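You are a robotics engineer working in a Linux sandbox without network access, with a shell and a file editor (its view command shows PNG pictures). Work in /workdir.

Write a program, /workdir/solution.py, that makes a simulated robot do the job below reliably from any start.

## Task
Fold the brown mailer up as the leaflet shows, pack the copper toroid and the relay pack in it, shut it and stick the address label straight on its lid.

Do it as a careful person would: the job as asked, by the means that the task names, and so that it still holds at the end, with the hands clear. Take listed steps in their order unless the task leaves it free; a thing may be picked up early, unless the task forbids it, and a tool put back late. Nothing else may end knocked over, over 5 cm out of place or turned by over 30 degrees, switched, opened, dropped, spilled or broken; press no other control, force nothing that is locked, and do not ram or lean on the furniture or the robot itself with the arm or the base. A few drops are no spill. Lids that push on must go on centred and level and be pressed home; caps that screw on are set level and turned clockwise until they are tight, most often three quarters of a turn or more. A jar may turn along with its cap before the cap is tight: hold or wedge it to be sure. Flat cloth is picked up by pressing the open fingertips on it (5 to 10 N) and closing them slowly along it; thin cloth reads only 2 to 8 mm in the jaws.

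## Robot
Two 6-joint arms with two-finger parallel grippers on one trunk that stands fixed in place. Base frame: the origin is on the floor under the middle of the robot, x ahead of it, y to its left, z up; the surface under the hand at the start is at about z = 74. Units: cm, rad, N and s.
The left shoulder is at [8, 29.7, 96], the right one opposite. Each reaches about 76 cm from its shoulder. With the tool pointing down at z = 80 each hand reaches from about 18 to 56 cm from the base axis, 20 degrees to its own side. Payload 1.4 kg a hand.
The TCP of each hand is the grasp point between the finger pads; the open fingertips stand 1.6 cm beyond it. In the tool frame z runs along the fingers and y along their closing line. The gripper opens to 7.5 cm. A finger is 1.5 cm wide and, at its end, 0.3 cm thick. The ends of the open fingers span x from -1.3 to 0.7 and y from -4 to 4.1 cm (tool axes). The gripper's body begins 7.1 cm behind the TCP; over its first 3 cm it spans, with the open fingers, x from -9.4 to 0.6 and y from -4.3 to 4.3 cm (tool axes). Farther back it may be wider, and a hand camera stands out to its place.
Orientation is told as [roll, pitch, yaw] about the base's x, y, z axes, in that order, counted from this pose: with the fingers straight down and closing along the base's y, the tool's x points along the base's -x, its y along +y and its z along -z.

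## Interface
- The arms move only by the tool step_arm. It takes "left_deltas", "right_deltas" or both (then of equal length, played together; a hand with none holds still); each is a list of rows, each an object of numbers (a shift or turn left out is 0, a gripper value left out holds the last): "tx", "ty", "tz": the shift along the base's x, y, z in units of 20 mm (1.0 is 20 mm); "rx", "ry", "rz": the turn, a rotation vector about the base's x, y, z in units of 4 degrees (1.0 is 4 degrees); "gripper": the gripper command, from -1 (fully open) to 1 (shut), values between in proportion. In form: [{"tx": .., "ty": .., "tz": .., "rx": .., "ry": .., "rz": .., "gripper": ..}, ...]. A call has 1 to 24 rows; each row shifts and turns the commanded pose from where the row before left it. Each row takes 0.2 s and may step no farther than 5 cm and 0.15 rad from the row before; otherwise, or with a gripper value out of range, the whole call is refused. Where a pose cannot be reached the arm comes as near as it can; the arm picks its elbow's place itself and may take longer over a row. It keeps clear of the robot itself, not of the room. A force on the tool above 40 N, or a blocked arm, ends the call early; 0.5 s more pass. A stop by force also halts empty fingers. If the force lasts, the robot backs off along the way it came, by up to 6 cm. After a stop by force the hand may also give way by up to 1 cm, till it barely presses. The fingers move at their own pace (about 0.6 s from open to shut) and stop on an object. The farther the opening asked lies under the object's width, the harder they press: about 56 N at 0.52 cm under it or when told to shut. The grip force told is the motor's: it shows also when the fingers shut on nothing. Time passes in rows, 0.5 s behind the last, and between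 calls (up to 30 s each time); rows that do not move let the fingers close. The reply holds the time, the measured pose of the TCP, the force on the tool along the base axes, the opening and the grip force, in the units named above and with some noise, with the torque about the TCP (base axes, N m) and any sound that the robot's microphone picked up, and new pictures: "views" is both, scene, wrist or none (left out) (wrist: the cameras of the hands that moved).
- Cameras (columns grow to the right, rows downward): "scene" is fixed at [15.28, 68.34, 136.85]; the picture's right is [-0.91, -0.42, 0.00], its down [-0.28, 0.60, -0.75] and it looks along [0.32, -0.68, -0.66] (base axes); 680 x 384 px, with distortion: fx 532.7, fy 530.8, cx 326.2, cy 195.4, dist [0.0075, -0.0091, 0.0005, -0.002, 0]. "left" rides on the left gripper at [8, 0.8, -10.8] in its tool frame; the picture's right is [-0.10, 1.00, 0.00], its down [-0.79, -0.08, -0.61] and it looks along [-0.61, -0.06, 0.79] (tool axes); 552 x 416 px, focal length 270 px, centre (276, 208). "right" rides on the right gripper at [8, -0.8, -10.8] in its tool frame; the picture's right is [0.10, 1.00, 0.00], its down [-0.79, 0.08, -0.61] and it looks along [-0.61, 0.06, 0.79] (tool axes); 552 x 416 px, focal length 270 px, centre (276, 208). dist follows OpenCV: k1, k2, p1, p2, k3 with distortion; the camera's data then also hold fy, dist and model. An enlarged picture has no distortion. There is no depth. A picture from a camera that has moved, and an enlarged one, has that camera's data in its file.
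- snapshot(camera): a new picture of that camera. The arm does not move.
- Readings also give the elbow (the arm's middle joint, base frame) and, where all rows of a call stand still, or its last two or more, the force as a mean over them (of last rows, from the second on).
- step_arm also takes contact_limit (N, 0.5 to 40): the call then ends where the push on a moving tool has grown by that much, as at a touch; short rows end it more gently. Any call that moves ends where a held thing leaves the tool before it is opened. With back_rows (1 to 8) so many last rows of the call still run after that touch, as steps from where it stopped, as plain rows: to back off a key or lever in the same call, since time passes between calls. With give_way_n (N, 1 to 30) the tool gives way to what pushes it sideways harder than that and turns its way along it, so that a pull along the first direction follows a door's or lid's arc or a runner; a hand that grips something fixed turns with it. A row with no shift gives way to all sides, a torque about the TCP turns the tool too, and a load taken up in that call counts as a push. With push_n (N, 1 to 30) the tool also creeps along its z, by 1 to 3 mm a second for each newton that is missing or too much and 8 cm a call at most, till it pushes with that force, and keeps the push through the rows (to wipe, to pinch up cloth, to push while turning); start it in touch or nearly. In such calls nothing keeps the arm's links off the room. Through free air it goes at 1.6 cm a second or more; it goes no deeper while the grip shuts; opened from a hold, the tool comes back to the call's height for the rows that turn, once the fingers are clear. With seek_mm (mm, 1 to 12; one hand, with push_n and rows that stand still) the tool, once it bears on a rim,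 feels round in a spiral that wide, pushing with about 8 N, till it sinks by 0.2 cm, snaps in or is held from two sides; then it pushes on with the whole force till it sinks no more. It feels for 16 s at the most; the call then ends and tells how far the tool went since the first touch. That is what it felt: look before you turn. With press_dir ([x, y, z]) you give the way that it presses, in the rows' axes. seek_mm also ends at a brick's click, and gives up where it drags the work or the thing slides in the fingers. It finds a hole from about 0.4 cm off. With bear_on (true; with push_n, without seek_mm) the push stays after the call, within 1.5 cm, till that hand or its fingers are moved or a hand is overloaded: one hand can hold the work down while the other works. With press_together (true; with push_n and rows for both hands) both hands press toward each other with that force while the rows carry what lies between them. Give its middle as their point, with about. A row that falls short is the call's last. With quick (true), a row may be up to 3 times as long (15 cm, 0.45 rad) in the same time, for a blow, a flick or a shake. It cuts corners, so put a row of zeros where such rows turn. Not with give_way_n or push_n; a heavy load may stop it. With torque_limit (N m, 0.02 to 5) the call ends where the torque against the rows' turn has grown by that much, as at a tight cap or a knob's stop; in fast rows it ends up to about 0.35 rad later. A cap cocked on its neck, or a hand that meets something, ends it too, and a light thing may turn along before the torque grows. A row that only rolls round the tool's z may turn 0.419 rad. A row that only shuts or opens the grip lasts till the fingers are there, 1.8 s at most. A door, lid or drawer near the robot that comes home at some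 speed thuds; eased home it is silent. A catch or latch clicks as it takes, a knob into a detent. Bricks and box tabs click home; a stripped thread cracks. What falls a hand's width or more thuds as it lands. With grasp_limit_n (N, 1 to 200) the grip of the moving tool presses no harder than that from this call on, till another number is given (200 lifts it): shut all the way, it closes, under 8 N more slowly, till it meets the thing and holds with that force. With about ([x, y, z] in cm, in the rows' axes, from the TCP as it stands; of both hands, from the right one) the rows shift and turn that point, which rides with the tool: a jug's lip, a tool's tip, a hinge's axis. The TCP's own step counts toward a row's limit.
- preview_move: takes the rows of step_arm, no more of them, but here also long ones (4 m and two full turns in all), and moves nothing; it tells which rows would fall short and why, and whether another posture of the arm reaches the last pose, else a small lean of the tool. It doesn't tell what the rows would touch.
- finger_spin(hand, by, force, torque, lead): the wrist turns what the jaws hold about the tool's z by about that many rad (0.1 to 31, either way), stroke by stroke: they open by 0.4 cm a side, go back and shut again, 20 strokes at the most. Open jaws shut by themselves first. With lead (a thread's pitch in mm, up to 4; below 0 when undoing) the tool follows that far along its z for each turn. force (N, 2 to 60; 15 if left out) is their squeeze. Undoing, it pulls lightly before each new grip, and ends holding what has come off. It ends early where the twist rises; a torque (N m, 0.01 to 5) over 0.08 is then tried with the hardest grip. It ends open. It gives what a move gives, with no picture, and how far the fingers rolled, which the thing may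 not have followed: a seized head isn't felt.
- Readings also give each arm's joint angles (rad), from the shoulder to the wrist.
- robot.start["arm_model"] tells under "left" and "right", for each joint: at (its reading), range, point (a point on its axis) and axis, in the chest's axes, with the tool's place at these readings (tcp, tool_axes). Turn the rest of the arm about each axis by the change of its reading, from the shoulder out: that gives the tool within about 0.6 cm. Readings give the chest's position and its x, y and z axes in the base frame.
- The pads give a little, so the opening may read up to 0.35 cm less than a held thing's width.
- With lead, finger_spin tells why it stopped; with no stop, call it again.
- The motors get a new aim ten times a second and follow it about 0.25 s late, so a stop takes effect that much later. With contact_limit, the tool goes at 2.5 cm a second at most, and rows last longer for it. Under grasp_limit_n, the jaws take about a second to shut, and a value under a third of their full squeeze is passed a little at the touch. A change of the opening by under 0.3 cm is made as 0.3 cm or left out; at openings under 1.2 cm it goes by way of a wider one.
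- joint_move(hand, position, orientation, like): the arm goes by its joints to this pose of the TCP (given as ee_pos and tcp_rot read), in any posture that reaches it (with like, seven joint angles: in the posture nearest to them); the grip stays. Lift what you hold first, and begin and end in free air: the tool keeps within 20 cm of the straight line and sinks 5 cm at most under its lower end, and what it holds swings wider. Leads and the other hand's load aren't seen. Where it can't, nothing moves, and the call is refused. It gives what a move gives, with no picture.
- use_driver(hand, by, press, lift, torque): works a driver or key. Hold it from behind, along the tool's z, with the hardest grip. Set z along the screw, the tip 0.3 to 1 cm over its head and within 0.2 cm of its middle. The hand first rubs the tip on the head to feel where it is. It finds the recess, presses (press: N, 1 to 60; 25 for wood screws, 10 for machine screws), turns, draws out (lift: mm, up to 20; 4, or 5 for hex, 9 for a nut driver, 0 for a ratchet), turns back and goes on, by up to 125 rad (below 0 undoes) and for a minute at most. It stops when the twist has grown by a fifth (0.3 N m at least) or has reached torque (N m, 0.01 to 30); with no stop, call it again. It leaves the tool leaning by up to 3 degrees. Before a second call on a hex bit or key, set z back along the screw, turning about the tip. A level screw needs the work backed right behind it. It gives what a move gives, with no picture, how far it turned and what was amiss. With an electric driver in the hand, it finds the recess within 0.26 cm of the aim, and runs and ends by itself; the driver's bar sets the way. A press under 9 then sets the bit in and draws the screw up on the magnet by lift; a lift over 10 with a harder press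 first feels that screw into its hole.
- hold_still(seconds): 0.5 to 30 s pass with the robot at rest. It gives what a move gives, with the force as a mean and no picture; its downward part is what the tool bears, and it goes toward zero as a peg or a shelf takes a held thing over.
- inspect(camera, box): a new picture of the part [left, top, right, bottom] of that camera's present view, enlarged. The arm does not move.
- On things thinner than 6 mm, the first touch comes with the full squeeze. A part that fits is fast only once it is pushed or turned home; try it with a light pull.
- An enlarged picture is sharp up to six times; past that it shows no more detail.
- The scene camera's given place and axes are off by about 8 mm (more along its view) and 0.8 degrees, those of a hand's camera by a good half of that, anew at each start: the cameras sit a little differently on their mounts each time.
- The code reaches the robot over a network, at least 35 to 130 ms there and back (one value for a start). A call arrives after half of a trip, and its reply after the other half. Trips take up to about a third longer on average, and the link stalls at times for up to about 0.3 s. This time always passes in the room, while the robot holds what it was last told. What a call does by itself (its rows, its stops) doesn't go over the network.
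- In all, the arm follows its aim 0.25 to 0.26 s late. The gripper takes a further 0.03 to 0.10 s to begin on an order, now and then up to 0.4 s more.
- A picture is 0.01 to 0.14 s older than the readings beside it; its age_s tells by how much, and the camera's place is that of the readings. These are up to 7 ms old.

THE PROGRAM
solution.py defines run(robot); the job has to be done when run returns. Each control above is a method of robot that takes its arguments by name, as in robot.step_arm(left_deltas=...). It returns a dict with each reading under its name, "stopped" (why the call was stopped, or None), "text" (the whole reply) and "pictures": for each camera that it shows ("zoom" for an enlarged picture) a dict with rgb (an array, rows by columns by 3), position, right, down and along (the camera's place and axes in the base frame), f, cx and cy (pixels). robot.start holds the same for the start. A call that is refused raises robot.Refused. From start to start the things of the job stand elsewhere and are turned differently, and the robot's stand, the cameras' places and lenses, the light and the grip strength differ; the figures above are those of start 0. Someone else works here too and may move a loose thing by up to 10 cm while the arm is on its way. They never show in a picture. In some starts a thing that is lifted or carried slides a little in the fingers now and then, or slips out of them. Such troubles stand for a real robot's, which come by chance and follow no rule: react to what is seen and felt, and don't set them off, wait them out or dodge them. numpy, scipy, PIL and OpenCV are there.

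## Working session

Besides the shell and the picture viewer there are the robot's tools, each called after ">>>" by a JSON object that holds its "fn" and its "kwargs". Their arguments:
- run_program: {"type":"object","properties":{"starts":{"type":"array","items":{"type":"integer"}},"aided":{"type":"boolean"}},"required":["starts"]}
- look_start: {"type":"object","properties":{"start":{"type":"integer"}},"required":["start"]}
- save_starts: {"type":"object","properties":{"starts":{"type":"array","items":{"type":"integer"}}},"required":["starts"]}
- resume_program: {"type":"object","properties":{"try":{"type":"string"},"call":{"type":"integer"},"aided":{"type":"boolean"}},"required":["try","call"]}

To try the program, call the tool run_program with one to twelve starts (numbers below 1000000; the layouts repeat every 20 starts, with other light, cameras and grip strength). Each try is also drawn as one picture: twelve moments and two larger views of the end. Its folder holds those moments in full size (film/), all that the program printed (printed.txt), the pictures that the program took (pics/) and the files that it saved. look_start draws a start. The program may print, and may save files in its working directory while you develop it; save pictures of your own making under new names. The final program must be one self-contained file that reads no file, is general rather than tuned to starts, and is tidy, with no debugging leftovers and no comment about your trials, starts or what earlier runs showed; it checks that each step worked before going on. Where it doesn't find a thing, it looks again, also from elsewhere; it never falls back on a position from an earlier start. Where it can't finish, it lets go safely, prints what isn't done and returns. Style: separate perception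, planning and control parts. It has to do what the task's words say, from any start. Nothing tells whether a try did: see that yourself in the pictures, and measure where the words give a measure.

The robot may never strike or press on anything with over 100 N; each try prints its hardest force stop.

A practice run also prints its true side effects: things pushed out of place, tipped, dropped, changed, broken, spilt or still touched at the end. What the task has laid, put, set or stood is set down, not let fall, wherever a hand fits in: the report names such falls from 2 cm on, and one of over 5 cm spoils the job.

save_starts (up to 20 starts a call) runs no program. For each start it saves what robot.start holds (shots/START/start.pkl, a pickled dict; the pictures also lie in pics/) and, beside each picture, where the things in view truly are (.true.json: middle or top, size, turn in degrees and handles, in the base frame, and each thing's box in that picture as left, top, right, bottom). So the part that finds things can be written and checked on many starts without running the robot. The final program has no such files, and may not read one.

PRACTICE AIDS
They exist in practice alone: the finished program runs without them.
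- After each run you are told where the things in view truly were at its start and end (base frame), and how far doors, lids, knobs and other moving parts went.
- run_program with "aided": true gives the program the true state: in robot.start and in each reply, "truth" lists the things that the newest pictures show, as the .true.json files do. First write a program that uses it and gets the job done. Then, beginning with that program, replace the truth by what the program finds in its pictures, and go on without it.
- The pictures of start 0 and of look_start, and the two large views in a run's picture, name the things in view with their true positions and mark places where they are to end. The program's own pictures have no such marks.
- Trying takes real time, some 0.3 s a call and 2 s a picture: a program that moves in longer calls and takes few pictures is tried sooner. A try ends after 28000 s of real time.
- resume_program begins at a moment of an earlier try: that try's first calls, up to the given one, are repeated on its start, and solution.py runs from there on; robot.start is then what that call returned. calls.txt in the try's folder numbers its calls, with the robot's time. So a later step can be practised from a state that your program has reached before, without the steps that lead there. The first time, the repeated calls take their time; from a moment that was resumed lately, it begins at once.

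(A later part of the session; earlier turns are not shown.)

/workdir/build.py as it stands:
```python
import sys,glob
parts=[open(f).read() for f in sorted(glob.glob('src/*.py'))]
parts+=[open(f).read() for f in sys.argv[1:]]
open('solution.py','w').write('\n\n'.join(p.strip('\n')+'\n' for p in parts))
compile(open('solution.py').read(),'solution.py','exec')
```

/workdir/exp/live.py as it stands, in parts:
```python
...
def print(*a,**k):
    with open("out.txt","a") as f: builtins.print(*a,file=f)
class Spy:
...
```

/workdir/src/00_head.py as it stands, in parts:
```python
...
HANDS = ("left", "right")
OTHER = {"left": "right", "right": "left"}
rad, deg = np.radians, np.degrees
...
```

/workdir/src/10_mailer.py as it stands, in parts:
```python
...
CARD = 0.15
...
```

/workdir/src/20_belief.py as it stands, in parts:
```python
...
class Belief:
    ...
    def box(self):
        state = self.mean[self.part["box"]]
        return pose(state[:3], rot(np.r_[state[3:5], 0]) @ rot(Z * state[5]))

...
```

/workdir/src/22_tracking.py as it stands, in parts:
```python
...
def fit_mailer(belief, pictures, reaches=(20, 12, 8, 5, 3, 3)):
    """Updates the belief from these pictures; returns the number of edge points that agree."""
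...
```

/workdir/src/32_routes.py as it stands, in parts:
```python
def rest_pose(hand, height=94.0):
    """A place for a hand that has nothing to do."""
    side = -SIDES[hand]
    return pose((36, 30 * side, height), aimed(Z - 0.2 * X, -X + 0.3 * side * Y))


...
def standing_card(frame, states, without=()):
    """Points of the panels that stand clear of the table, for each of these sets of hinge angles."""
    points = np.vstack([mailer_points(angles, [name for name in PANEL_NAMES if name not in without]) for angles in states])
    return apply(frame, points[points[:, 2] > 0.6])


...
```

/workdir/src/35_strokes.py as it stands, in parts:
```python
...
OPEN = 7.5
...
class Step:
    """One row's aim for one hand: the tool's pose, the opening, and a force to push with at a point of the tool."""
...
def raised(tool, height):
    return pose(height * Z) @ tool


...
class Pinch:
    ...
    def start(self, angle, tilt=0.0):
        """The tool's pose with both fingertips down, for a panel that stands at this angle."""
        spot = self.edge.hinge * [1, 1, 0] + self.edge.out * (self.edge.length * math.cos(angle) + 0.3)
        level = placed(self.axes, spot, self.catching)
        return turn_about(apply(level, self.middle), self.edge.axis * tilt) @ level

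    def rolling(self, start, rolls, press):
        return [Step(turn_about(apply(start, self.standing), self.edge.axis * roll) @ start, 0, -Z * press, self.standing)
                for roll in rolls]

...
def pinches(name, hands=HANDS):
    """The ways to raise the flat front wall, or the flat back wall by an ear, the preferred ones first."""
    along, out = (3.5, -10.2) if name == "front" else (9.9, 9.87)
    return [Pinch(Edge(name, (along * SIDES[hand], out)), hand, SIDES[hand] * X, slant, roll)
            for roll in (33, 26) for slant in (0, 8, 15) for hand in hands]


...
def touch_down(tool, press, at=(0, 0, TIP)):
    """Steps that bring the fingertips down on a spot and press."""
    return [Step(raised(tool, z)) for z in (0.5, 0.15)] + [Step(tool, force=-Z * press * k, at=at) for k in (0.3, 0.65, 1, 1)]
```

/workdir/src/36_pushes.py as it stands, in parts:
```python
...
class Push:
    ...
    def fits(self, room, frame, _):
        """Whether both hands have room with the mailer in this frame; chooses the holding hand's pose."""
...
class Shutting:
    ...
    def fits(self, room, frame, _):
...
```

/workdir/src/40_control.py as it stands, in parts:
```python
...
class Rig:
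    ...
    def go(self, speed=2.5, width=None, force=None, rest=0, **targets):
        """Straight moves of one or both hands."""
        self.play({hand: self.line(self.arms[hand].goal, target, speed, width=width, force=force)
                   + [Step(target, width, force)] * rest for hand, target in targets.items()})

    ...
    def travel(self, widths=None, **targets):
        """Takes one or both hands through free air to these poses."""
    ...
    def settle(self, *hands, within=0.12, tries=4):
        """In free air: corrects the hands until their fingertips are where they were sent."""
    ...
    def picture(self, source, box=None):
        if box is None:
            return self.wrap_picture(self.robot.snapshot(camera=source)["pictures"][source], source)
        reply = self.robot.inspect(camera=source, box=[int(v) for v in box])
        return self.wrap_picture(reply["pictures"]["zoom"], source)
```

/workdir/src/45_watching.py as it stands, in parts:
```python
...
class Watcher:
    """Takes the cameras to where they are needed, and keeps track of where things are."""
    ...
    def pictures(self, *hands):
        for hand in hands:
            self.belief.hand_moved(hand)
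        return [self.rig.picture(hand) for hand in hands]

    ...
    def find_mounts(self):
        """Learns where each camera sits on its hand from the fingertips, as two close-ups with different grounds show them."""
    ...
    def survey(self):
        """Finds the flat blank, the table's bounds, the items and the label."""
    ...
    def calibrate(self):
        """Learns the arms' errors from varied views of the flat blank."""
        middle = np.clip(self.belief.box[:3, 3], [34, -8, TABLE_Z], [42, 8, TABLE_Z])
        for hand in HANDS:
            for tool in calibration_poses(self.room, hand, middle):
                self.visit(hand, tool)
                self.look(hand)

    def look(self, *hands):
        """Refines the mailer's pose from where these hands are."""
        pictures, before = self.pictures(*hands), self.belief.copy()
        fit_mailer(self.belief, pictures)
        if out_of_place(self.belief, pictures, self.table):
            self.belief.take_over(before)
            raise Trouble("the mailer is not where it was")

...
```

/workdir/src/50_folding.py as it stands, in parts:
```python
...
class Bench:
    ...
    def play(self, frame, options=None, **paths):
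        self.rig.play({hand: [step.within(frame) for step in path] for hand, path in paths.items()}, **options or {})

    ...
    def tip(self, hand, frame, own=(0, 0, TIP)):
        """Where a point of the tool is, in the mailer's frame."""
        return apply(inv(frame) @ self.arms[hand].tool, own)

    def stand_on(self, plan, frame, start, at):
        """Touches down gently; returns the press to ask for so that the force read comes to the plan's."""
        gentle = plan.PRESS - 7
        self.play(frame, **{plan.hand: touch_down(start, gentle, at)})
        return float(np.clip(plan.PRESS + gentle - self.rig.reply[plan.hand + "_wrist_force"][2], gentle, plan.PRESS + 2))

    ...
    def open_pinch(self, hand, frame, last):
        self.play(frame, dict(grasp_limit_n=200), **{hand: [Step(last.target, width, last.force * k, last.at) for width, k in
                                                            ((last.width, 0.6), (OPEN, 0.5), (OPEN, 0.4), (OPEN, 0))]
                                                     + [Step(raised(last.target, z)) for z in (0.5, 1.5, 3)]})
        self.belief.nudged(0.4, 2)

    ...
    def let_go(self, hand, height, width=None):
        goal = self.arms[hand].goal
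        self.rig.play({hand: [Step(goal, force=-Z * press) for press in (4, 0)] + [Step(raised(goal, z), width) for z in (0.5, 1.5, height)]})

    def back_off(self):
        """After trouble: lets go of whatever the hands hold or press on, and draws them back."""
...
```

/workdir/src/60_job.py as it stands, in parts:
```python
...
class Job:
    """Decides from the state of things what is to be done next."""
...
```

```bash
cd /workdir
for s in 40 41 44 46 47 48 52; do echo == $s; grep -E "move|slid|^  obs" runs/128_start$s/out.txt | awk '/move/{n++} n>=1&&n<=2' | cut -c1-150 | sed 's/  */ /g' | awk '/slid/{l=$0;next} {if(l)print l; l=""; print}' | head -6; done; sed -n '/^def plan_slide/,/^def vantage/p' src/37_places.py
```

```text
== 40
 move [ 30.1 9.4 -117.5] -> [ 31.5 9. -117. ]
 slid[126] l tip [-0.6 4.6 0.2] w 7.41 f [-8.9, 0.5, 15.4] at [ 31.1 9.2 -118.1] to [ 31.5 9. -117. ] 
 obs[132] box [ 30.7 9.2 -117.3] err [-0.7 -0.3 -1.3] rbe=0/3
 move [ 30.7 9.2 -117.3] -> [ 31.5 9. -117. ]
 slid[140] l tip [-0.4 4.1 0.1] w 7.45 f [-7.5, -0.4, 16.1] at [ 31.1 9.1 -116.9] to [ 31.5 9. -117. ] 
 obs[145] box [ 30.8 9.2 -117.4] err [-0.7 -0.2 -1.4] rbe=0/3
== 41
 move [ 36.3 -9.3 123.7] -> [ 37.5 0. -92. ]
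 slid[72] r tip [ 4.9 -9.5 0.2] w 7.49 f [-3.0, -9.6, 14.4] at [ 38.1 -0. -90.6] to [ 37.5 0. -92. ] 
 trouble: ['fold_front', 'stroke', 'prepare', '<lambda>', '_', 'move', '<lambda>', '_', 'observe']
== 44
 move [ 28. 2. -67.9] -> [ 33. 0. -127.]
 slid[82] l tip [6.7 6.9 0.2] w 7.51 f [-1.7, 9.0, 13.8] at [ 34.4 0.5 -127.3] to [ 33. 0. -127.] 
 trouble: ['fold_front', 'stroke', 'prepare', '<lambda>', '_', 'move', '<lambda>', '_', 'observe']
 obs[109] box [ 32.1 -5. -69.6] err [0.1 0.4 0.4] lo=0/109!! lt=0/74!! li=0/114!! ro=0/106!! rt=0/11!! ri=0/5!! rfe=0/103!!
 obs[114] box [ 32.1 -5. -69.6] err [0.1 0.4 0.4] lo=0/109!! lt=0/74!! li=0/114!! lfe=0/88!! ro=0/107!! rt=0/12!! ri=0/6!! rfe=0/106!!
 obs[119] box [ 32.1 -5. -69.6] err [0.1 0.4 0.4] lo=0/110!! lt=0/74!! li=0/114!! lfe=0/87!! ro=0/107!! rt=0/12!! ri=0/6!! rfe=0/107!!
== 46
 move [ 39.8 -18.6 -122.6] -> [ 37.5 0. -92. ]
 slid[100] r tip [-16. -8.9 0. ] w 7.48 f [0.2, -9.0, 15.4] at [ 37.2 -0.5 -92.1] to [ 37.5 0. -92. ] 
 obs[106] box [ 37.4 0.2 -110.9] err [-0.6 -0.1 -0.9] 
 move [ 37.4 0.2 -110.9] -> [ 37.5 0. -92. ]
 slid[112] l tip [-0.5 3.4 -0.1] w 7.46 f [0.7, -7.5, 18.8] at [ 37.3 -0.3 -92.1] to [ 37.5 0. -92. ] 
 obs[117] box [ 37.4 0.2 -110.2] err [-0.6 -0.1 -0.2] 
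== 47
 move [ 38.2 -14. 34.7] -> [ 37.5 18. -92. ]
 slid[90] l tip [23.4 22.8 0.4] w 7.40 f [-9.5, -0.1, 14.0] at [ 37. 18.5 -92. ] to [ 37.5 18. -92. ] 
 trouble: ['fold_front', 'stroke', 'prepare', '<lambda>', '_', 'move', '<lambda>', '_', 'observe']
== 48
 move [ 39.4 -0.2 -114.7] -> [ 37.5 -6. -92. ]
 slid[81] r tip [5.3 4.3 0.1] w 7.45 f [2.5, 8.3, 16.3] at [ 37.4 -6.2 -92.5] to [ 37.5 -6. -92. ] 
 obs[86] box [ 38.9 -4.8 -110.2] err [ 1.3 -0.1 -0.2] rbe=0/2
 move [ 38.9 -4.8 -110.2] -> [ 37.5 -6. -92. ]
 slid[94] r tip [-0.4 2.8 0.2] w 7.45 f [4.9, 4.3, 18.6] at [ 38.2 -5.2 -92. ] to [ 37.5 -6. -92. ] 
 obs[100] box [ 37.7 -5.7 -110.2] err [ 1.3 0. -0.2] rbe=0/3
== 52
 move [ 23.1 -9.2 -87.8] -> [ 37.5 12. -92. ]
 trouble: ['fold_front', 'stroke', 'prepare', '<lambda>', '_', 'move', 'slide', 'play', 'send']
 obs[106] box [ 31.4 3.3 -87.7] err [-0.8 0. 1.3] 
def plan_slide(room, start, goal, angles):
    """Frames, closely spaced, through which the mailer can slide from one to another."""
    direct = frames_between(start, goal)
    spare = mailer_room(room, direct, angles)
    if spare.min() > min(spare[0], spare[-1], 1.5) - 0.25:
        return direct
    axes = np.arange(16, 54, 1.5), np.arange(-26, 27, 2.0), rad(np.arange(0, 360, 10))
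    states = np.stack(np.meshgrid(*axes, indexing="ij"), -1)
    index = np.arange(states.size // 3).reshape(states.shape[:3])
    frames = np.array([level(*state) for state in states.reshape(-1, 3)])
    toll = 1 + 12 * np.maximum(0, 2 - mailer_room(room, frames, angles)) ** 2
    toll[np.r_[index[[0, -1]].ravel(), index[:, [0, -1]].ravel()]] = 1e6
    links = [(index.ravel(), np.roll(index, step, (0, 1, 2)).ravel(), np.linalg.norm(np.multiply(step, [1.5, 2, 2.6])))
             for step in itertools.product((-1, 0, 1), repeat=3) if any(step)]
    first, second, costs = (np.concatenate(parts) for parts in zip(*[(a, b, length * (toll[a] + toll[b])) for a, b, length in links]))
    nearest = lambda frame: np.argmin(np.linalg.norm(frames[:, :2] - frame[:2], axis=(1, 2)) + 1e-5 * toll
                                      + 20 * np.linalg.norm(frames[:, :2, 0] - frame[:2, 0], axis=1))
    before = dijkstra(csr_matrix((costs, (first, second))), indices=nearest(goal), return_predecessors=True)[1]
    nodes = [nearest(start)]
    while before[nodes[-1]] >= 0:
        nodes.append(before[nodes[-1]])
    corners = [start] + list(frames[nodes[1:-1]]) + [goal]
    spare, path, here = mailer_room(room, corners, angles), [start], 0
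    while here < len(corners) - 1:
        there = next((k for k in range(len(corners) - 1, here + 1, -1)
                      if mailer_room(room, frames_between(corners[here], corners[k]), angles).min()
                      > min(spare[here:k + 1].min(), 1.5) - 0.25), here + 1)
        path, here = path + frames_between(corners[here], corners[there])[1:], there
    return path


class Slide:
    """Slides the mailer along as much of a path as one hand can, with its open fingertips pressed on the card."""

    PRESS = 16.0

    def __init__(self, room, path, angles):
        shut = angles["lid"] > rad(80)
        spots = [(0, 0)] if shut else [(0, 0), (0, 3.5), (0, 7.3), (0, 14.5), (-5, 0), (5, 0), (-11.5, 0), (11.5, 0), (0, -6)]
        lying = lambda tips: all(abs(v) < 3.8 if shut else lies_flat((u, v), angles) for u, v, _ in tips)
        tips = vec(0, 4.2, TIP) * vec(1, 1, 1, 1, -1, 1).reshape(2, 3)
        holds = [placed(aimed(Z + side * math.tan(rad(lean)), side), vec(*spot, CARD + HEIGHT * shut), (0.3 * (lean > 0), 0, TIP))
                 for spot in spots for side in map(heading, rad(np.arange(0, 360, 30))) for lean in (0, 10)]
        holds = np.array([hold for hold in holds if lying(apply(hold, tips))])
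        tools = np.array(path)[None] @ holds[:, None]
        card = None if shut else standing_card(path[0], [angles])
        best = (0, None, None, 0)
        for hand in HANDS:
            postures = room.postures(hand, tools, OPEN)
            spare = np.minimum(room.leeway(hand, postures), tools[..., 0, 3] - room.things["table"].edge - 4.5)
            spare[:, 0] = np.minimum(spare[:, 0], room.leeway(hand, room.postures(hand, raised(tools[:, 0], 4), OPEN), card))
            spare[:, 1:][np.abs(np.diff(postures.q, axis=1)).max(-1) > 1] = 0
            spare = np.minimum.accumulate(spare, 1)
            reached = np.sum(spare > 1.2, 1)
            merit = (reached + 0.4 * np.minimum(spare[np.arange(len(holds)), reached - 1], 3)
                     - 0.05 * np.linalg.norm(holds[:, :2, 3] - [0, 2], axis=1) + 0.5 * (holds[:, 2, 2] < -0.999)) * (reached > 1)
            best = max(best, (merit.max(), hand, holds[merit.argmax()], reached[merit.argmax()]), key=lambda choice: choice[0])
        _, self.hand, self.hold, reached = best
        if self.hand is None:
            raise Trouble("no room to slide the mailer")
        self.path = path[:reached]


def vantage(room, hand, target, bearings, elevations, distances, card):
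```

```bash
cd /workdir; for s in 43 45 46 48 49 52 53; do echo == $s; grep -E "catch\[|rolled\[|pinched\[" runs/128_start$s/out.txt | sed 's/  */ /g; s/misses//' | cut -c1-100 | head -7; done
```

```text
== 43
 catch[92] r tip [ 3.4 -6.7 0.1] w 7.13 f [-0.2, 0.9, 22.2]  0 
 rolled[93] r tip [ 3. -5.9 1.8] w 6.14 f [-1.8, -2.0, 20.8] front=14
 rolled[104] r tip [ 3.3 -6.1 1.7] w 5.47 f [-7.4, -3.9, 18.7] front=50
 catch[133] r tip [9.7 6.5 0.1] w 7.08 f [0.0, -1.7, 22.6]  0 
 pinched[134] r tip [9.7 6.4 0.6] w 7.06 f [2.1, 0.4, 21.9] rbe=4 back=9 front=80
== 45
 catch[90] l tip [-3.4 -7. 0.1] w 6.75 f [-0.2, 1.9, 21.9]  0 
 rolled[91] l tip [-3. -5.1 0.8] w 2.38 f [-2.7, 2.2, 18.2] front=4
 rolled[102] l tip [-2.9 -4.6 0.7] w 1.76 f [-0.7, 1.5, 18.4] front=4
 rolled[113] l tip [-3.2 -5.2 1.3] w 4.25 f [-6.0, 4.1, 20.4] front=5
 rolled[124] l tip [-3.1 -5.4 1. ] w 3.12 f [-5.2, 4.2, 19.8] front=4
 rolled[147] l tip [-3.1 -5.4 1.1] w 3.71 f [-3.7, 2.2, 19.5] front=5
 rolled[158] l tip [-2.8 -4.5 0.4] w 0.39 f [-1.9, 3.3, 16.0] front=4
== 46
 catch[159] r tip [ 3.2 -7.1 -0.1] w 6.91 f [0.7, -1.5, 22.6]  0 
 rolled[160] r tip [ 3.2 -5.6 1.1] w 4.80 f [-2.2, -3.0, 21.6] 
 catch[223] l tip [-3.3 -7.1 -0.1] w 6.69 f [2.1, 0.2, 21.3]  0 
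 catch[297] r tip [ 3.4 -7.2 -0.1] w 6.62 f [2.9, 2.0, 23.2]  0 
 catch[371] l tip [-3.2 -7.1 -0.1] w 6.53 f [-1.9, 2.8, 22.6]  1 
 catch[387] l tip [-3.2 -7.2 0.2] w 6.16 f [-0.6, 1.8, 22.9]  2 
 catch[403] l tip [-3.2 -7.4 0.1] w 5.94 f [-1.1, 0.8, 24.5]  3 
== 48
 catch[144] r tip [ 3.4 -7.2 0.2] w 6.41 f [1.5, -0.2, 22.7]  0 
 catch[214] r tip [ 3.3 -7.1 0.1] w 6.58 f [0.5, 0.0, 23.2]  1 
 catch[289] r tip [ 3.5 -7.3 0.1] w 6.10 f [2.7, 0.2, 22.7]  2 
 catch[367] r tip [ 3.4 -6.8 0.1] w 7.00 f [0.0, -0.5, 23.4]  3 
 rolled[368] r tip [ 3.2 -5.1 1.3] w 4.40 f [-2.7, -2.9, 20.1] front=3
 catch[441] r tip [ 3.1 -6.7 0.1] w 7.14 f [-0.2, -0.5, 22.7]  3 
 rolled[442] r tip [ 2.8 -4.8 1. ] w 3.30 f [-1.7, -2.0, 17.6] front=5
== 49
 catch[119] r tip [ 3.2 -6.9 0.1] w 6.82 f [0.8, -0.8, 24.1]  0 
 rolled[120] r tip [ 3.1 -5.4 1.1] w 4.23 f [-0.7, -1.1, 18.8] 
 catch[133] r tip [ 3.3 -7.1 0. ] w 6.77 f [0.7, -2.1, 24.5]  0 
 rolled[134] r tip [ 2.9 -5.2 0.6] w 2.11 f [0.4, -0.4, 16.6] front=13
== 52
 catch[132] l tip [-2.9 -7.3 -0.1] w 6.55 f [0.1, -0.5, 24.4]  0 
 catch[148] l tip [-2.9 -7.4 -0.1] w 6.50 f [0.9, -0.3, 22.9]  1 
 catch[164] l tip [-2.9 -7.6 -0.1] w 6.15 f [0.4, -0.1, 23.3]  2 
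 catch[180] l tip [-3.1 -7.1 -0.1] w 6.91 f [-0.7, 0.3, 24.0]  3 
 rolled[181] l tip [-3.2 -5.7 1.3] w 5.14 f [-2.6, 0.3, 20.7] 
 catch[196] l tip [-3. -7. -0.1] w 6.91 f [-1.5, 0.9, 23.3]  3 
 rolled[197] l tip [-3. -5.8 1.3] w 5.22 f [-1.5, 0.7, 21.7] 
== 53
 catch[127] l tip [-3.3 -7. 0.1] w 6.88 f [-0.3, 2.1, 23.3]  0 
 rolled[128] l tip [-3.1 -6. 1.6] w 5.43 f [-6.1, 2.0, 20.0] front=12
 rolled[139] l tip [-3. -4.4 0.4] w 0.67 f [-0.1, 0.6, 16.6] front=8
 rolled[150] l tip [-3.1 -6. 1.7] w 5.50 f [-5.1, 2.4, 20.2] front=41
 catch[179] l tip [-9.6 6.3 0.1] w 6.97 f [-0.6, 0.9, 22.2]  0 
 pinched[180] l tip [-9.6 6.2 0.6] w 6.92 f [3.0, -1.1, 20.9] back=10 front=82
```

```bash
cd /workdir; cat > exp/g1.py <<'EOF'
START=int(os.getcwd().split('start')[-1])
def run(robot):
    spy=Spy(robot); job=Job(spy); rig,w,b=job.rig,job.watcher,job.bench; D=[]
    def truth():
        rig.picture(hand); t=spy.fresh.get('front wall'); return t['now'] if t else np.nan
    def tips(plan,frame): return [b.tip(hand,frame,p) for p in (plan.standing,plan.catching)]
    try:
        w.find_mounts(); w.survey(); w.calibrate()
        card=standing_card(job.belief.box,[job.belief.angles],('front',))
        plans=[next((p for p in pinches('front',[h]) if p.fits(job.room,job.belief.box,card)),None) for h in HANDS]
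        plans=[p for p in plans if p]; print('plans',[(p.hand,deg(p.roll),p.middle) for p in plans])
        trials=[(t,13,2) for t in (-1.5,-.7,0,.7,1.5,2.2)]+[(0,g,p) for g,p in ((8,2),(20,2),(13,1),(13,4))]
        for plan in plans:
          hand=plan.hand; arm=rig.arms[hand]
          for k,(tilt,grip,pace) in enumerate([(None,0,0)]+trials):
            try:
                rig.travel({hand:OPEN},**{hand:job.belief.box@raised(plan.start(0),3.5),OTHER[hand]:rest_pose(OTHER[hand])})
                w.look(hand); frame=job.belief.box
                if tilt is None:
                    z=[]
                    for t,at in ((2.5,plan.standing),(-2.5,plan.catching),(2.5,plan.standing),(-2.5,plan.catching)):
                        start=raised(plan.start(0,rad(t)),.16); rig.go(speed=1,**{hand:frame@raised(start,.7)}); rig.settle(hand)
                        b.play(frame,**{hand:touch_down(start,18,at)}); z.append([p[2] for p in tips(plan,frame)]+[rig.reply[hand+'_wrist_force'][2]]); b.let_go(hand,1.5)
                    z=np.array(z); print(hand,'level err deg',deg((z[::2,0]-CARD-z[1::2,1])/7.5),z.round(2).tolist()); continue
                start=plan.start(0,rad(tilt)); rig.go(speed=1,**{hand:frame@raised(start,.7)}); rig.settle(hand,within=.1)
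                press=b.stand_on(plan,frame,start,plan.middle)
                step=Step(start,6.0,-Z*press,plan.middle)
                b.play(frame,**{hand:[Step(start,OPEN,-Z*press,plan.middle)]*2}); s0,c0=tips(plan,frame)
                b.play(frame,dict(grasp_limit_n=grip),**{hand:[step]*5}); s1,c1=tips(plan,frame); w1=arm.opening; g=rig.reply[hand+'_finger_force']
                path=plan.rolling(start,rad(np.arange(pace,8.1,pace)),press+2)
                b.play(frame,dict(grasp_limit_n=grip),**{hand:path}); s2,c2=tips(plan,frame); w2=arm.opening; a=truth()
                rig.robot.hold_still(seconds=2); a2=truth()
                T=lambda s,c:deg((c[2]-s[2]+CARD)/7.5)
                print('%s t%4.1f g%2d p%d | read %.1f %.1f %.1f z %.2f | w %.2f %.2f gf %.0f | front %.1f %.1f'%(hand[0],tilt,grip,pace,T(s0,c0),T(s1,c1),T(s2,c2),(s0[2]+c0[2])/2,w1,w2,g,a,a2))
                b.open_pinch(hand,frame,path[-1])
            except Trouble as t: print(hand,tilt,grip,pace,'trouble',t); b.back_off()
    except Exception: print('CRASH',traceback.format_exc()[-1500:])
Watcher.look=(lambda old:lambda s,*h:(fit_mailer(s.belief,s.pictures(*h)),None)[1])(None)
EOF
python3 build.py exp/live.py exp/g1.py
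```

```text
(no output)
```

>>> {"fn": "run_program", "kwargs": {"starts": [43,45,54,55], "aided": true}}

```text
start 43: the program ran to its end; ended at 478 s after 359 calls; force stops 2, the hardest at 40 N; side effects: none; picture: runs/129_start43/film.png
truly, at the start (base frame, cm): brown mailer middle [33.1, -7.2, 74.1], turned -93.0 degrees; copper toroid middle [49.9, 7.8, 74.8], turned 71.0 degrees; brown mailer inside top [33.5, -7.2, 74.3], turned -93.0 degrees; relay pack middle [60.4, 19.8, 74.8], turned -178.0 degrees; address label middle [42.9, -42.1, 81.6], turned -123.0 degrees; brown mailer right wall top middle [32.4, -22.0, 74.1], turned to -0.0 degrees (shut 90.0, open 0.0); brown mailer right inner wall middle [32.2, -25.0, 74.1], turned to 0.0 degrees (shut 90.0, open 0.0); brown mailer right outer wall middle [32.5, -18.9, 74.1], turned to -0.0 degrees (shut 90.0, open 0.0); brown mailer right front ear middle [25.4, -17.3, 74.1], turned to -0.0 degrees (shut 90.0, open 0.0); brown mailer right back ear middle [39.8, -18.0, 74.1], turned to 0.0 degrees (shut 90.0, open 0.0); brown mailer right lid wing middle [47.1, -17.7, 74.1], turned to 0.0 degrees (shut 90.0, open 0.0); brown mailer front wall middle [25.8, -6.8, 74.1], turned to -0.0 degrees (shut 90.0, open 0.0); brown mailer back wall middle [40.5, -7.6, 74.1], turned to -0.0 degrees (shut 90.0, open 0.0); brown mailer lid middle [47.7, -8.0, 74.1], turned to -0.0 degrees (shut 90.0, open 0.0); label feeder middle [47.6, -45.3, 77.7], turned -123.0 degrees; brown mailer left front ear middle [26.5, 3.6, 74.1], turned to -0.0 degrees (shut 90.0, open 0.0)
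truly, at the end (base frame, cm): brown mailer middle [37.1, -5.4, 74.2], turned -98.0 degrees; copper toroid middle [49.9, 7.9, 74.8], turned 72.0 degrees; brown mailer inside top [37.5, -5.4, 74.3], turned -98.0 degrees; relay pack middle [60.4, 19.8, 74.8], turned -178.0 degrees; address label middle [42.9, -42.1, 81.6], turned -123.0 degrees; brown mailer front wall middle [29.9, -4.4, 74.2], turned to 0.1 degrees (shut 90.0, open 0.0); brown mailer right front ear middle [28.6, -14.8, 74.2], turned to 0.8 degrees (shut 90.0, open 0.0); brown mailer right outer wall middle [35.6, -16.9, 74.2], turned to 0.3 degrees (shut 90.0, open 0.0); brown mailer left front ear middle [31.4, 5.9, 74.2], turned to 0.7 degrees (shut 90.0, open 0.0); brown mailer right wall top middle [35.2, -20.0, 74.2], turned to 0.1 degrees (shut 90.0, open 0.0); brown mailer back wall middle [44.5, -6.3, 74.2], turned to -0.0 degrees (shut 90.0, open 0.0); brown mailer right inner wall middle [34.8, -23.1, 74.2], turned to -0.1 degrees (shut 90.0, open 0.0); brown mailer right back ear middle [42.9, -16.7, 74.2], turned to 0.4 degrees (shut 90.0, open 0.0); brown mailer left outer wall middle [38.7, 6.2, 74.2], turned to 0.2 degrees (shut 90.0, open 0.0); brown mailer left wall top middle [39.1, 9.3, 74.2], turned to -0.2 degrees (shut 90.0, open 0.0); brown mailer left back ear middle [45.7, 4.0, 74.2], turned to 0.5 degrees (shut 90.0, open 0.0)
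truly, parts that move: brown mailer right wall top turns from 90 (shut) to 0 (open) degrees: -0 at the start, -0 to 0.1 on the way, 0.1 at the end; brown mailer right inner wall turns from 90 (shut) to 0 (open) degrees: 0 at the start, -0.1 to 0 on the way, -0.1 at the end; brown mailer right outer wall turns from 90 (shut) to 0 (open) degrees: -0 at the start, -0 to 0.7 on the way, 0.3 at the end; brown mailer right front ear turns from 90 (shut) to 0 (open) degrees: -0 at the start, -0 to 1.1 on the way, 0.8 at the end; brown mailer right back ear turns from 90 (shut) to 0 (open) degrees: 0 at the start, 0 to 0.5 on the way, 0.4 at the end; brown mailer right lid wing turns from 90 (shut) to 0 (open) degrees: 0 at the start, 0 to 0 on the way, 0 at the end; brown mailer front wall turns from 90 (shut) to 0 (open) degrees: -0 at the start, -5.9 to 11.1 on the way, 0.1 at the end; brown mailer back wall turns from 90 (shut) to 0 (open) degrees: -0 at the start, -0.1 to 0.6 on the way, -0 at the end

start 45: the program ran to its end; ended at 270 s after 208 calls; force stops 1, the hardest at 40 N; side effects: none; picture: runs/129_start45/film.png
truly, at the start (base frame, cm): brown mailer middle [42.9, 6.6, 74.1], turned -85.0 degrees; copper toroid middle [46.2, 35.8, 74.8], turned 150.0 degrees; brown mailer inside top [43.3, 6.7, 74.3], turned -85.0 degrees; relay pack middle [58.9, 34.9, 74.8], turned 101.0 degrees; address label middle [47.5, -33.1, 81.6], turned -98.0 degrees; brown mailer right front ear middle [36.8, -4.5, 74.1], turned to -0.0 degrees (shut 90.0, open 0.0); brown mailer right wall top middle [44.3, -8.1, 74.1], turned to -0.0 degrees (shut 90.0, open 0.0); brown mailer right outer wall middle [44.0, -5.0, 74.1], turned to -0.0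 degrees (shut 90.0, open 0.0); brown mailer right inner wall middle [44.6, -11.1, 74.1], turned to -0.0 degrees (shut 90.0, open 0.0); brown mailer front wall middle [35.6, 5.9, 74.1], turned to 0.0 degrees (shut 90.0, open 0.0); brown mailer right back ear middle [51.1, -3.1, 74.1], turned to 0.0 degrees (shut 90.0, open 0.0); brown mailer back wall middle [50.3, 7.3, 74.1], turned to -0.0 degrees (shut 90.0, open 0.0); brown mailer left front ear middle [34.8, 16.3, 74.1], turned to -0.0 degrees (shut 90.0, open 0.0); brown mailer right lid wing middle [58.3, -1.6, 74.1], turned to 0.0 degrees (shut 90.0, open 0.0); brown mailer left outer wall middle [41.8, 18.2, 74.1], turned to -0.0 degrees (shut 90.0, open 0.0); brown mailer lid middle [57.4, 8.0, 74.1], turned to -0.0 degrees (shut 90.0, open 0.0)
truly, at the end (base frame, cm): brown mailer middle [45.4, 8.1, 74.2], turned -87.0 degrees; copper toroid middle [46.2, 35.8, 74.8], turned 150.0 degrees; brown mailer inside top [45.8, 8.1, 74.3], turned -87.0 degrees; relay pack middle [58.9, 34.9, 74.8], turned 101.0 degrees; address label middle [47.5, -33.1, 81.6], turned -98.0 degrees; brown mailer front wall middle [38.1, 7.7, 74.2], turned to 0.3 degrees (shut 90.0, open 0.0); brown mailer left front ear middle [37.6, 18.1, 74.2], turned to 0.2 degrees (shut 90.0, open 0.0); brown mailer left outer wall middle [44.8, 19.7, 74.2], turned to 0.2 degrees (shut 90.0, open 0.0); brown mailer left wall top middle [44.6, 22.9, 74.2], turned to -0.0 degrees (shut 90.0, open 0.0); brown mailer right front ear middle [38.7, -2.7, 74.2], turned to 0.7 degrees (shut 90.0, open 0.0); brown mailer back wall middle [52.7, 8.5, 74.2], turned to 0.0 degrees (shut 90.0, open 0.0); brown mailer left back ear middle [52.0, 18.9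, 74.2], turned to 0.5 degrees (shut 90.0, open 0.0); brown mailer right outer wall middle [46.0, -3.5, 74.2], turned to 0.4 degrees (shut 90.0, open 0.0); brown mailer left inner wall middle [44.4, 25.9, 74.2], turned to -0.1 degrees (shut 90.0, open 0.0); brown mailer right wall top middle [46.2, -6.7, 74.2], turned to -0.1 degrees (shut 90.0, open 0.0); brown mailer right back ear middle [53.1, -2.0, 74.2], turned to 0.5 degrees (shut 90.0, open 0.0)
truly, parts that move: brown mailer right front ear turns from 90 (shut) to 0 (open) degrees: -0 at the start, -0 to 0.7 on the way, 0.7 at the end; brown mailer right wall top turns from 90 (shut) to 0 (open) degrees: -0 at the start, -0.1 to -0 on the way, -0.1 at the end; brown mailer right outer wall turns from 90 (shut) to 0 (open) degrees: -0 at the start, -0 to 0.6 on the way, 0.4 at the end; brown mailer right inner wall turns from 90 (shut) to 0 (open) degrees: -0 at the start, -0 to -0 on the way, -0 at the end; brown mailer front wall turns from 90 (shut) to 0 (open) degrees: 0 at the start, -0.6 to 10 on the way, 0.3 at the end; brown mailer right back ear turns from 90 (shut) to 0 (open) degrees: 0 at the start, 0 to 0.5 on the way, 0.5 at the end; brown mailer back wall turns from 90 (shut) to 0 (open) degrees: -0 at the start, -0.1 to 0.1 on the way, 0 at the end; brown mailer left front ear turns from 90 (shut) to 0 (open) degrees: -0 at the start, -0 to 0.2 on the way, 0.2 at the end

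start 54: the program ran to its end; ended at 525 s after 388 calls; force stops 4, the hardest at 40 N; side effects: none; picture: runs/129_start54/film.png
truly, at the start (base frame, cm): brown mailer middle [38.2, 2.4, 74.1], turned -85.0 degrees; copper toroid middle [48.5, 26.3, 74.8], turned 20.0 degrees; brown mailer inside top [38.6, 2.4, 74.3], turned -85.0 degrees; relay pack middle [32.5, 27.2, 74.8], turned -124.0 degrees; address label middle [57.9, -29.0, 81.6], turned -109.0 degrees; brown mailer right front ear middle [32.0, -8.7, 74.1], turned to -0.0 degrees (shut 90.0, open 0.0); brown mailer right outer wall middle [39.3, -9.2, 74.1], turned to -0.0 degrees (shut 90.0, open 0.0); brown mailer right wall top middle [39.5, -12.4, 74.1], turned to -0.0 degrees (shut 90.0, open 0.0); brown mailer right inner wall middle [39.8, -15.4, 74.1], turned to -0.0 degrees (shut 90.0, open 0.0); brown mailer front wall middle [31.0, 1.7, 74.1], turned to 0.0 degrees (shut 90.0, open 0.0); brown mailer right back ear middle [46.3, -7.4, 74.1], turned to 0.0 degrees (shut 90.0, open 0.0); brown mailer left front ear middle [30.2, 12.1, 74.1], turned to -0.0 degrees (shut 90.0, open 0.0); brown mailer left wall top middle [36.9, 17.1, 74.1], turned to -0.0 degrees (shut 90.0, open 0.0); brown mailer left inner wall middle [36.7, 20.1, 74.1], turned to -0.0 degrees (shut 90.0, open 0.0); brown mailer left outer wall middle [37.2, 14.0, 74.1], turned to -0.0 degrees (shut 90.0, open 0.0); brown mailer back wall middle [45.6, 3.0, 74.1], turned to -0.0 degrees (shut 90.0, open 0.0)
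truly, at the end (base frame, cm): brown mailer middle [39.5, 1.6, 74.2], turned -83.0 degrees; copper toroid middle [48.5, 26.3, 74.8], turned 20.0 degrees; brown mailer inside top [39.9, 1.7, 74.3], turned -83.0 degrees; relay pack middle [32.5, 27.2, 74.8], turned -124.0 degrees; address label middle [57.9, -29.0, 81.6], turned -109.0 degrees; brown mailer front wall middle [32.3, 0.7, 74.2], turned to 0.1 degrees (shut 90.0, open 0.0); brown mailer right front ear middle [33.7, -9.6, 74.2], turned to 1.4 degrees (shut 90.0, open 0.0); brown mailer right outer wall middle [41.0, -10.0, 74.2], turned to 0.5 degrees (shut 90.0, open 0.0); brown mailer left front ear middle [31.1, 11.1, 74.2], turned to 0.5 degrees (shut 90.0, open 0.0); brown mailer back wall middle [46.8, 2.5, 74.2], turned to -0.1 degrees (shut 90.0, open 0.0); brown mailer right back ear middle [48.0, -7.9, 74.2], turned to 0.5 degrees (shut 90.0, open 0.0); brown mailer left outer wall middle [38.1, 13.2, 74.2], turned to 0.1 degrees (shut 90.0, open 0.0); brown mailer left wall top middle [37.7, 16.3, 74.2], turned to -0.1 degrees (shut 90.0, open 0.0); brown mailer left back ear middle [45.4, 12.9, 74.2], turned to 0.3 degrees (shut 90.0, open 0.0); brown mailer left inner wall middle [37.3, 19.3, 74.2], turned to -0.1 degrees (shut 90.0, open 0.0); brown mailer lid middle [54.0, 3.4, 74.2], turned to 0.1 degrees (shut 90.0, open 0.0)
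truly, parts that move: brown mailer right front ear turns from 90 (shut) to 0 (open) degrees: -0 at the start, -0 to 1.4 on the way, 1.4 at the end; brown mailer right outer wall turns from 90 (shut) to 0 (open) degrees: -0 at the start, -0 to 1 on the way, 0.5 at the end; brown mailer right wall top turns from 90 (shut) to 0 (open) degrees: -0 at the start, -0.2 to -0 on the way, -0.2 at the end; brown mailer right inner wall turns from 90 (shut) to 0 (open) degrees: -0 at the start, -0.1 to -0 on the way, -0.1 at the end; brown mailer front wall turns from 90 (shut) to 0 (open) degrees: 0 at the start, -0.7 to 10.9 on the way, 0.1 at the end; brown mailer right back ear turns from 90 (shut) to 0 (open) degrees: 0 at the start, 0 to 0.5 on the way, 0.5 at the end; brown mailer left front ear turns from 90 (shut) to 0 (open) degrees: -0 at the start, -0 to 0.5 on the way, 0.5 at the end; brown mailer left wall top turns from 90 (shut) to 0 (open) degrees: -0 at the start, -0.1 to -0 on the way, -0.1 at the end

start 55: the program ran to its end; ended at 497 s after 376 calls; force stops 2, the hardest at 40 N; side effects: none; picture: runs/129_start55/film.png
truly, at the start (base frame, cm): brown mailer middle [34.5, -11.0, 74.1], turned -91.0 degrees; copper toroid middle [55.3, 6.2, 74.8], turned -60.0 degrees; brown mailer inside top [34.9, -11.0, 74.3], turned -91.0 degrees; relay pack middle [46.5, 23.6, 74.8], turned 26.0 degrees; address label middle [54.0, -36.1, 81.6], turned -58.0 degrees; brown mailer left inner wall middle [34.7, 6.9, 74.1], turned to -0.0 degrees (shut 90.0, open 0.0); brown mailer left wall top middle [34.7, 3.8, 74.1], turned to -0.0 degrees (shut 90.0, open 0.0); brown mailer left outer wall middle [34.6, 0.7, 74.1], turned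 to -0.0 degrees (shut 90.0, open 0.0); brown mailer left front ear middle [27.4, -0.4, 74.1], turned to -0.0 degrees (shut 90.0, open 0.0); brown mailer front wall middle [27.1, -10.9, 74.1], turned to 0.0 degrees (shut 90.0, open 0.0); brown mailer right front ear middle [27.1, -21.3, 74.1], turned to -0.0 degrees (shut 90.0, open 0.0); brown mailer left back ear middle [41.8, -0.7, 74.1], turned to 0.0 degrees (shut 90.0, open 0.0); brown mailer right outer wall middle [34.3, -22.6, 74.1], turned to -0.0 degrees (shut 90.0, open 0.0); brown mailer right wall top middle [34.2, -25.8, 74.1], turned to -0.0 degrees (shut 90.0, open 0.0); brown mailer back wall middle [41.8, -11.1, 74.1], turned to -0.0 degrees (shut 90.0, open 0.0); brown mailer right back ear middle [41.5, -21.5, 74.1], turned to 0.0 degrees (shut 90.0, open 0.0)
truly, at the end (base frame, cm): brown mailer middle [42.2, -10.0, 74.2], turned -93.0 degrees; copper toroid middle [55.3, 6.2, 74.8], turned -60.0 degrees; brown mailer inside top [42.6, -10.0, 74.3], turned -93.0 degrees; relay pack middle [46.5, 23.6, 74.8], turned 26.0 degrees; address label middle [54.0, -36.1, 81.6], turned -58.0 degrees; brown mailer front wall middle [34.8, -9.6, 74.2], turned to 0.0 degrees (shut 90.0, open 0.0); brown mailer right front ear middle [34.3, -20.0, 74.2], turned to 1.2 degrees (shut 90.0, open 0.0); brown mailer right outer wall middle [41.5, -21.6, 74.2], turned to 0.3 degrees (shut 90.0, open 0.0); brown mailer right wall top middle [41.3, -24.8, 74.2], turned to 0.1 degrees (shut 90.0, open 0.0); brown mailer left front ear middle [35.6, 0.8, 74.2], turned to 1.4 degrees (shut 90.0, open 0.0); brown mailer back wall middle [49.5, -10.5, 74.2], turned to 0.0 degrees (shut 90.0, open 0.0); brown mailer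 right back ear middle [48.7, -20.9, 74.2], turned to 0.3 degrees (shut 90.0, open 0.0); brown mailer right inner wall middle [41.1, -27.8, 74.2], turned to -0.0 degrees (shut 90.0, open 0.0); brown mailer left outer wall middle [42.9, 1.6, 74.2], turned to 0.3 degrees (shut 90.0, open 0.0); brown mailer left wall top middle [43.0, 4.7, 74.2], turned to -0.2 degrees (shut 90.0, open 0.0); brown mailer left back ear middle [50.0, 0.0, 74.2], turned to 0.6 degrees (shut 90.0, open 0.0)
truly, parts that move: brown mailer left inner wall turns from 90 (shut) to 0 (open) degrees: -0 at the start, -0 to -0 on the way, -0 at the end; brown mailer left wall top turns from 90 (shut) to 0 (open) degrees: -0 at the start, -0.2 to -0 on the way, -0.2 at the end; brown mailer left outer wall turns from 90 (shut) to 0 (open) degrees: -0 at the start, -0 to 0.5 on the way, 0.3 at the end; brown mailer left front ear turns from 90 (shut) to 0 (open) degrees: -0 at the start, -0 to 1.4 on the way, 1.4 at the end; brown mailer front wall turns from 90 (shut) to 0 (open) degrees: 0 at the start, -0.6 to 11.9 on the way, 0 at the end; brown mailer right front ear turns from 90 (shut) to 0 (open) degrees: -0 at the start, -0 to 1.3 on the way, 1.2 at the end; brown mailer left back ear turns from 90 (shut) to 0 (open) degrees: 0 at the start, 0 to 0.6 on the way, 0.6 at the end; brown mailer right outer wall turns from 90 (shut) to 0 (open) degrees: -0 at the start, -0 to 1 on the way, 0.3 at the end
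```

```bash
cd /workdir; for s in 43 45 54 55; do echo == $s; grep -v "^  " runs/129_start$s/out.txt | cut -c1-150; done
```

```text
== 43
plans [('left', np.float64(33.0), array([0.45, 0.  , 1.6 ])), ('right', np.float64(33.0), array([0. , 0. , 1.6]))]
left level err deg [5.52 3.49] [[-0.0, 0.2, 20.3], [0.09, -0.88, 17.0], [-0.01, 0.2, 19.3], [0.1, -0.61, 19.3]]
left -1.5 13 2 trouble a move fell short
left -0.7 13 2 trouble a move fell short
left 0 13 2 trouble a move fell short
left 0.7 13 2 trouble a move fell short
left 1.5 13 2 trouble a move fell short
left 2.2 13 2 trouble a move fell short
left 0 8 2 trouble a move fell short
left 0 20 2 trouble a move fell short
left 0 13 1 trouble a move fell short
left 0 13 4 trouble a move fell short
right level err deg [3.73 3.97] [[0.26, 0.48, 23.0], [0.24, -0.38, 19.8], [0.26, 0.45, 23.1], [0.25, -0.41, 19.9]]
r t-1.5 g13 p2 | read -2.0 -2.3 5.6 z 0.05 | w 7.22 7.20 gf 16 | front 8.7 8.8
right -1.5 13 2 trouble a hand was stopped
r t-0.7 g13 p2 | read -1.9 -0.2 7.1 z 0.30 | w 6.07 3.24 gf 7 | front 0.2 0.2
r t 0.0 g13 p2 | read -1.0 -1.4 6.9 z 0.11 | w 7.18 7.13 gf 14 | front 11.0 11.0
r t 0.7 g13 p2 | read -0.2 -0.3 7.7 z 0.18 | w 7.29 7.25 gf 16 | front 11.1 11.1
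r t 1.5 g13 p2 | read 0.8 0.3 8.6 z 0.22 | w 7.13 7.06 gf 15 | front 10.8 10.8
r t 2.2 g13 p2 | read 1.1 0.9 8.4 z 0.24 | w 7.43 6.19 gf 14 | front 0.8 0.8
r t 0.0 g 8 p2 | read -0.6 -1.1 6.9 z 0.13 | w 7.15 7.13 gf 7 | front 10.9 10.9
r t 0.0 g20 p2 | read -0.9 -0.9 7.0 z 0.14 | w 7.38 7.34 gf 16 | front 10.6 10.7
r t 0.0 g13 p1 | read -0.6 -0.6 6.9 z 0.17 | w 7.34 7.27 gf 8 | front 9.9 10.0
r t 0.0 g13 p4 | read -0.5 -0.5 7.0 z 0.13 | w 7.20 7.18 gf 12 | front 10.0 10.1
== 45
plans [('left', np.float64(33.0), array([0.45, 0.  , 1.6 ]))]
left level err deg [-1.79 -0.26] [[0.15, 0.3, 21.1], [0.86, 0.24, 23.6], [0.15, 0.32, 22.0], [0.68, 0.04, 21.8]]
l t-1.5 g13 p2 | read -2.3 -0.8 7.0 z 0.25 | w 5.93 4.10 gf 3 | front 0.2 0.1
l t-0.7 g13 p2 | read -0.9 -0.4 7.2 z 0.16 | w 6.44 6.40 gf 11 | front 8.8 8.9
l t 0.0 g13 p2 | read -0.2 -0.3 7.4 z 0.12 | w 6.86 6.83 gf 10 | front 9.4 9.5
l t 0.7 g13 p2 | read 0.0 -0.1 7.5 z 0.09 | w 7.22 7.18 gf 13 | front 9.9 9.9
left 0.7 13 2 trouble a hand was stopped
l t 1.5 g13 p2 | read 0.3 1.4 7.9 z 0.31 | w 5.97 3.71 gf 3 | front 0.2 0.2
l t 2.2 g13 p2 | read 1.0 1.6 8.1 z 0.28 | w 6.01 3.78 gf 3 | front 0.2 0.2
l t 0.0 g 8 p2 | read -0.8 0.9 7.6 z 0.39 | w 5.93 3.78 gf 0 | front 0.2 0.4
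l t 0.0 g20 p2 | read -0.7 -0.4 7.9 z 0.14 | w 6.59 6.32 gf 17 | front 9.8 10.0
l t 0.0 g13 p1 | read -1.7 -0.3 6.5 z 0.46 | w 6.16 2.89 gf 0 | front 0.2 0.2
l t 0.0 g13 p4 | read -1.2 0.5 7.8 z 0.41 | w 5.89 3.67 gf 0 | front 0.1 0.2
== 54
plans [('left', np.float64(33.0), array([0. , 0. , 1.6])), ('right', np.float64(33.0), array([0.45, 0.  , 1.6 ]))]
left level err deg [ 0.07 -0.12] [[0.12, 0.36, 21.6], [0.49, -0.04, 20.2], [0.11, 0.3, 21.8], [0.52, -0.02, 21.9]]
l t-1.5 g13 p2 | read -1.4 -0.7 6.9 z 0.08 | w 6.67 6.61 gf 9 | front 9.0 9.1
l t-0.7 g13 p2 | read -0.6 -0.6 7.6 z 0.01 | w 6.99 6.94 gf 13 | front 10.4 10.4
l t 0.0 g13 p2 | read -0.2 -0.5 7.7 z -0.01 | w 7.10 7.06 gf 14 | front 10.9 10.9
l t 0.7 g13 p2 | read 0.3 -0.1 8.1 z 0.05 | w 7.07 7.02 gf 12 | front 10.7 10.9
l t 1.5 g13 p2 | read 1.0 0.8 8.6 z 0.07 | w 7.23 5.41 gf 17 | front 0.3 0.3
l t 2.2 g13 p2 | read 1.5 1.1 9.2 z 0.13 | w 7.14 5.31 gf 16 | front 0.3 0.3
l t 0.0 g 8 p2 | read -0.5 -0.6 7.4 z -0.02 | w 7.15 7.10 gf 10 | front 10.4 10.5
l t 0.0 g20 p2 | read -0.4 -0.5 7.9 z -0.01 | w 6.99 6.94 gf 17 | front 10.7 10.8
left 0 20 2 trouble a hand was stopped
l t 0.0 g13 p1 | read -0.6 -0.7 7.2 z -0.01 | w 7.15 7.12 gf 10 | front 10.2 10.3
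l t 0.0 g13 p4 | read -0.6 -0.7 6.7 z 0.00 | w 7.20 7.17 gf 11 | front 9.4 9.5
right level err deg [-2.38 -2.22] [[0.03, 0.32, 25.6], [0.78, 0.2, 27.1], [0.05, 0.4, 24.7], [0.61, 0.19, 28.2]]
r t-1.5 g13 p2 | read -0.9 0.8 7.6 z 0.22 | w 6.10 4.02 gf 0 | front 0.2 0.3
r t-0.7 g13 p2 | read -0.7 -0.8 7.2 z 0.10 | w 6.98 6.93 gf 12 | front 9.9 9.9
right -0.7 13 2 trouble a hand was stopped
r t 0.0 g13 p2 | read -0.7 -0.6 7.2 z 0.10 | w 6.98 6.93 gf 11 | front 9.5 9.6
right 0 13 2 trouble a hand was stopped
r t 0.7 g13 p2 | read 0.6 -0.1 7.9 z 0.17 | w 6.83 6.78 gf 16 | front 10.0 10.1
r t 1.5 g13 p2 | read 1.2 0.6 8.2 z 0.21 | w 6.82 6.78 gf 16 | front 9.7 9.8
r t 2.2 g13 p2 | read 2.0 1.2 8.2 z 0.27 | w 6.85 4.69 gf 16 | front 0.2 0.2
r t 0.0 g 8 p2 | read -0.4 -0.6 7.3 z 0.13 | w 6.90 6.86 gf 10 | front 9.8 9.9
r t 0.0 g20 p2 | read -0.3 -0.5 7.9 z 0.15 | w 6.66 6.30 gf 16 | front 10.2 10.4
right 0 13 1 trouble a hand was stopped
r t 0.0 g13 p4 | read 0.4 -0.3 7.3 z 0.16 | w 6.62 6.53 gf 8 | front 9.7 9.8
== 55
plans [('left', np.float64(33.0), array([0.45, 0.  , 1.6 ])), ('right', np.float64(33.0), array([0. , 0. , 1.6]))]
left level err deg [-0.26 -0.45] [[-0.01, 0.28, 20.0], [0.37, -0.13, 19.3], [-0.05, 0.23, 18.3], [0.36, -0.14, 20.4]]
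l t-1.5 g13 p2 | read -0.6 -0.3 7.8 z -0.07 | w 6.19 6.14 gf 10 | front 9.2 9.3
l t-0.7 g13 p2 | read -0.4 -0.2 7.3 z -0.06 | w 6.88 6.79 gf 9 | front 9.3 9.3
l t 0.0 g13 p2 | read -0.1 -0.2 8.2 z -0.11 | w 6.76 6.67 gf 9 | front 10.7 10.8
l t 0.7 g13 p2 | read -0.1 -0.1 8.2 z -0.10 | w 6.97 6.88 gf 8 | front 10.6 10.7
l t 1.5 g13 p2 | read 0.2 0.1 8.5 z -0.25 | w 7.22 7.18 gf 12 | front 11.9 11.9
l t 2.2 g13 p2 | read 1.3 0.9 9.9 z -0.05 | w 7.11 7.06 gf 14 | front 11.6 11.7
l t 0.0 g 8 p2 | read -0.2 -0.3 7.7 z -0.07 | w 6.90 6.85 gf 7 | front 9.9 10.0
l t 0.0 g20 p2 | read 0.1 -0.2 8.4 z -0.09 | w 7.06 6.49 gf 15 | front 10.5 10.9
l t 0.0 g13 p1 | read -0.1 -0.3 8.1 z -0.20 | w 6.90 6.76 gf 8 | front 10.2 10.3
l t 0.0 g13 p4 | read -0.1 -0.3 8.3 z -0.26 | w 6.74 6.60 gf 11 | front 10.4 10.4
right level err deg [-1.21  0.31] [[0.31, 0.53, 23.2], [0.92, 0.32, 23.0], [0.28, 0.48, 22.0], [0.62, 0.09, 23.9]]
r t-1.5 g13 p2 | read -1.6 -0.9 6.8 z 0.26 | w 6.62 6.60 gf 12 | front 9.4 9.5
r t-0.7 g13 p2 | read -0.7 -0.6 7.2 z 0.20 | w 7.06 7.02 gf 13 | front 10.1 10.1
r t 0.0 g13 p2 | read -0.5 -0.6 7.6 z 0.20 | w 6.99 6.95 gf 10 | front 10.4 10.5
r t 0.7 g13 p2 | read 0.4 0.1 7.7 z 0.24 | w 7.25 7.20 gf 15 | front 10.1 10.1
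r t 1.5 g13 p2 | read 1.6 1.2 8.0 z 0.35 | w 7.08 5.22 gf 14 | front 0.2 0.2
r t 2.2 g13 p2 | read 1.8 1.4 8.8 z 0.34 | w 7.11 5.29 gf 14 | front 0.2 0.2
r t 0.0 g 8 p2 | read -0.3 -0.6 7.6 z 0.22 | w 7.06 6.97 gf 6 | front 10.7 10.7
r t 0.0 g20 p2 | read -0.1 -0.4 7.3 z 0.23 | w 7.20 7.15 gf 16 | front 10.2 10.2
right 0 20 2 trouble a hand was stopped
r t 0.0 g13 p1 | read -0.5 -0.6 7.1 z 0.22 | w 7.13 7.08 gf 12 | front 10.1 10.1
r t 0.0 g13 p4 | read -0.5 -0.5 7.2 z 0.22 | w 7.22 7.18 gf 10 | front 10.3 10.4
right 0 13 4 trouble a hand was stopped
```

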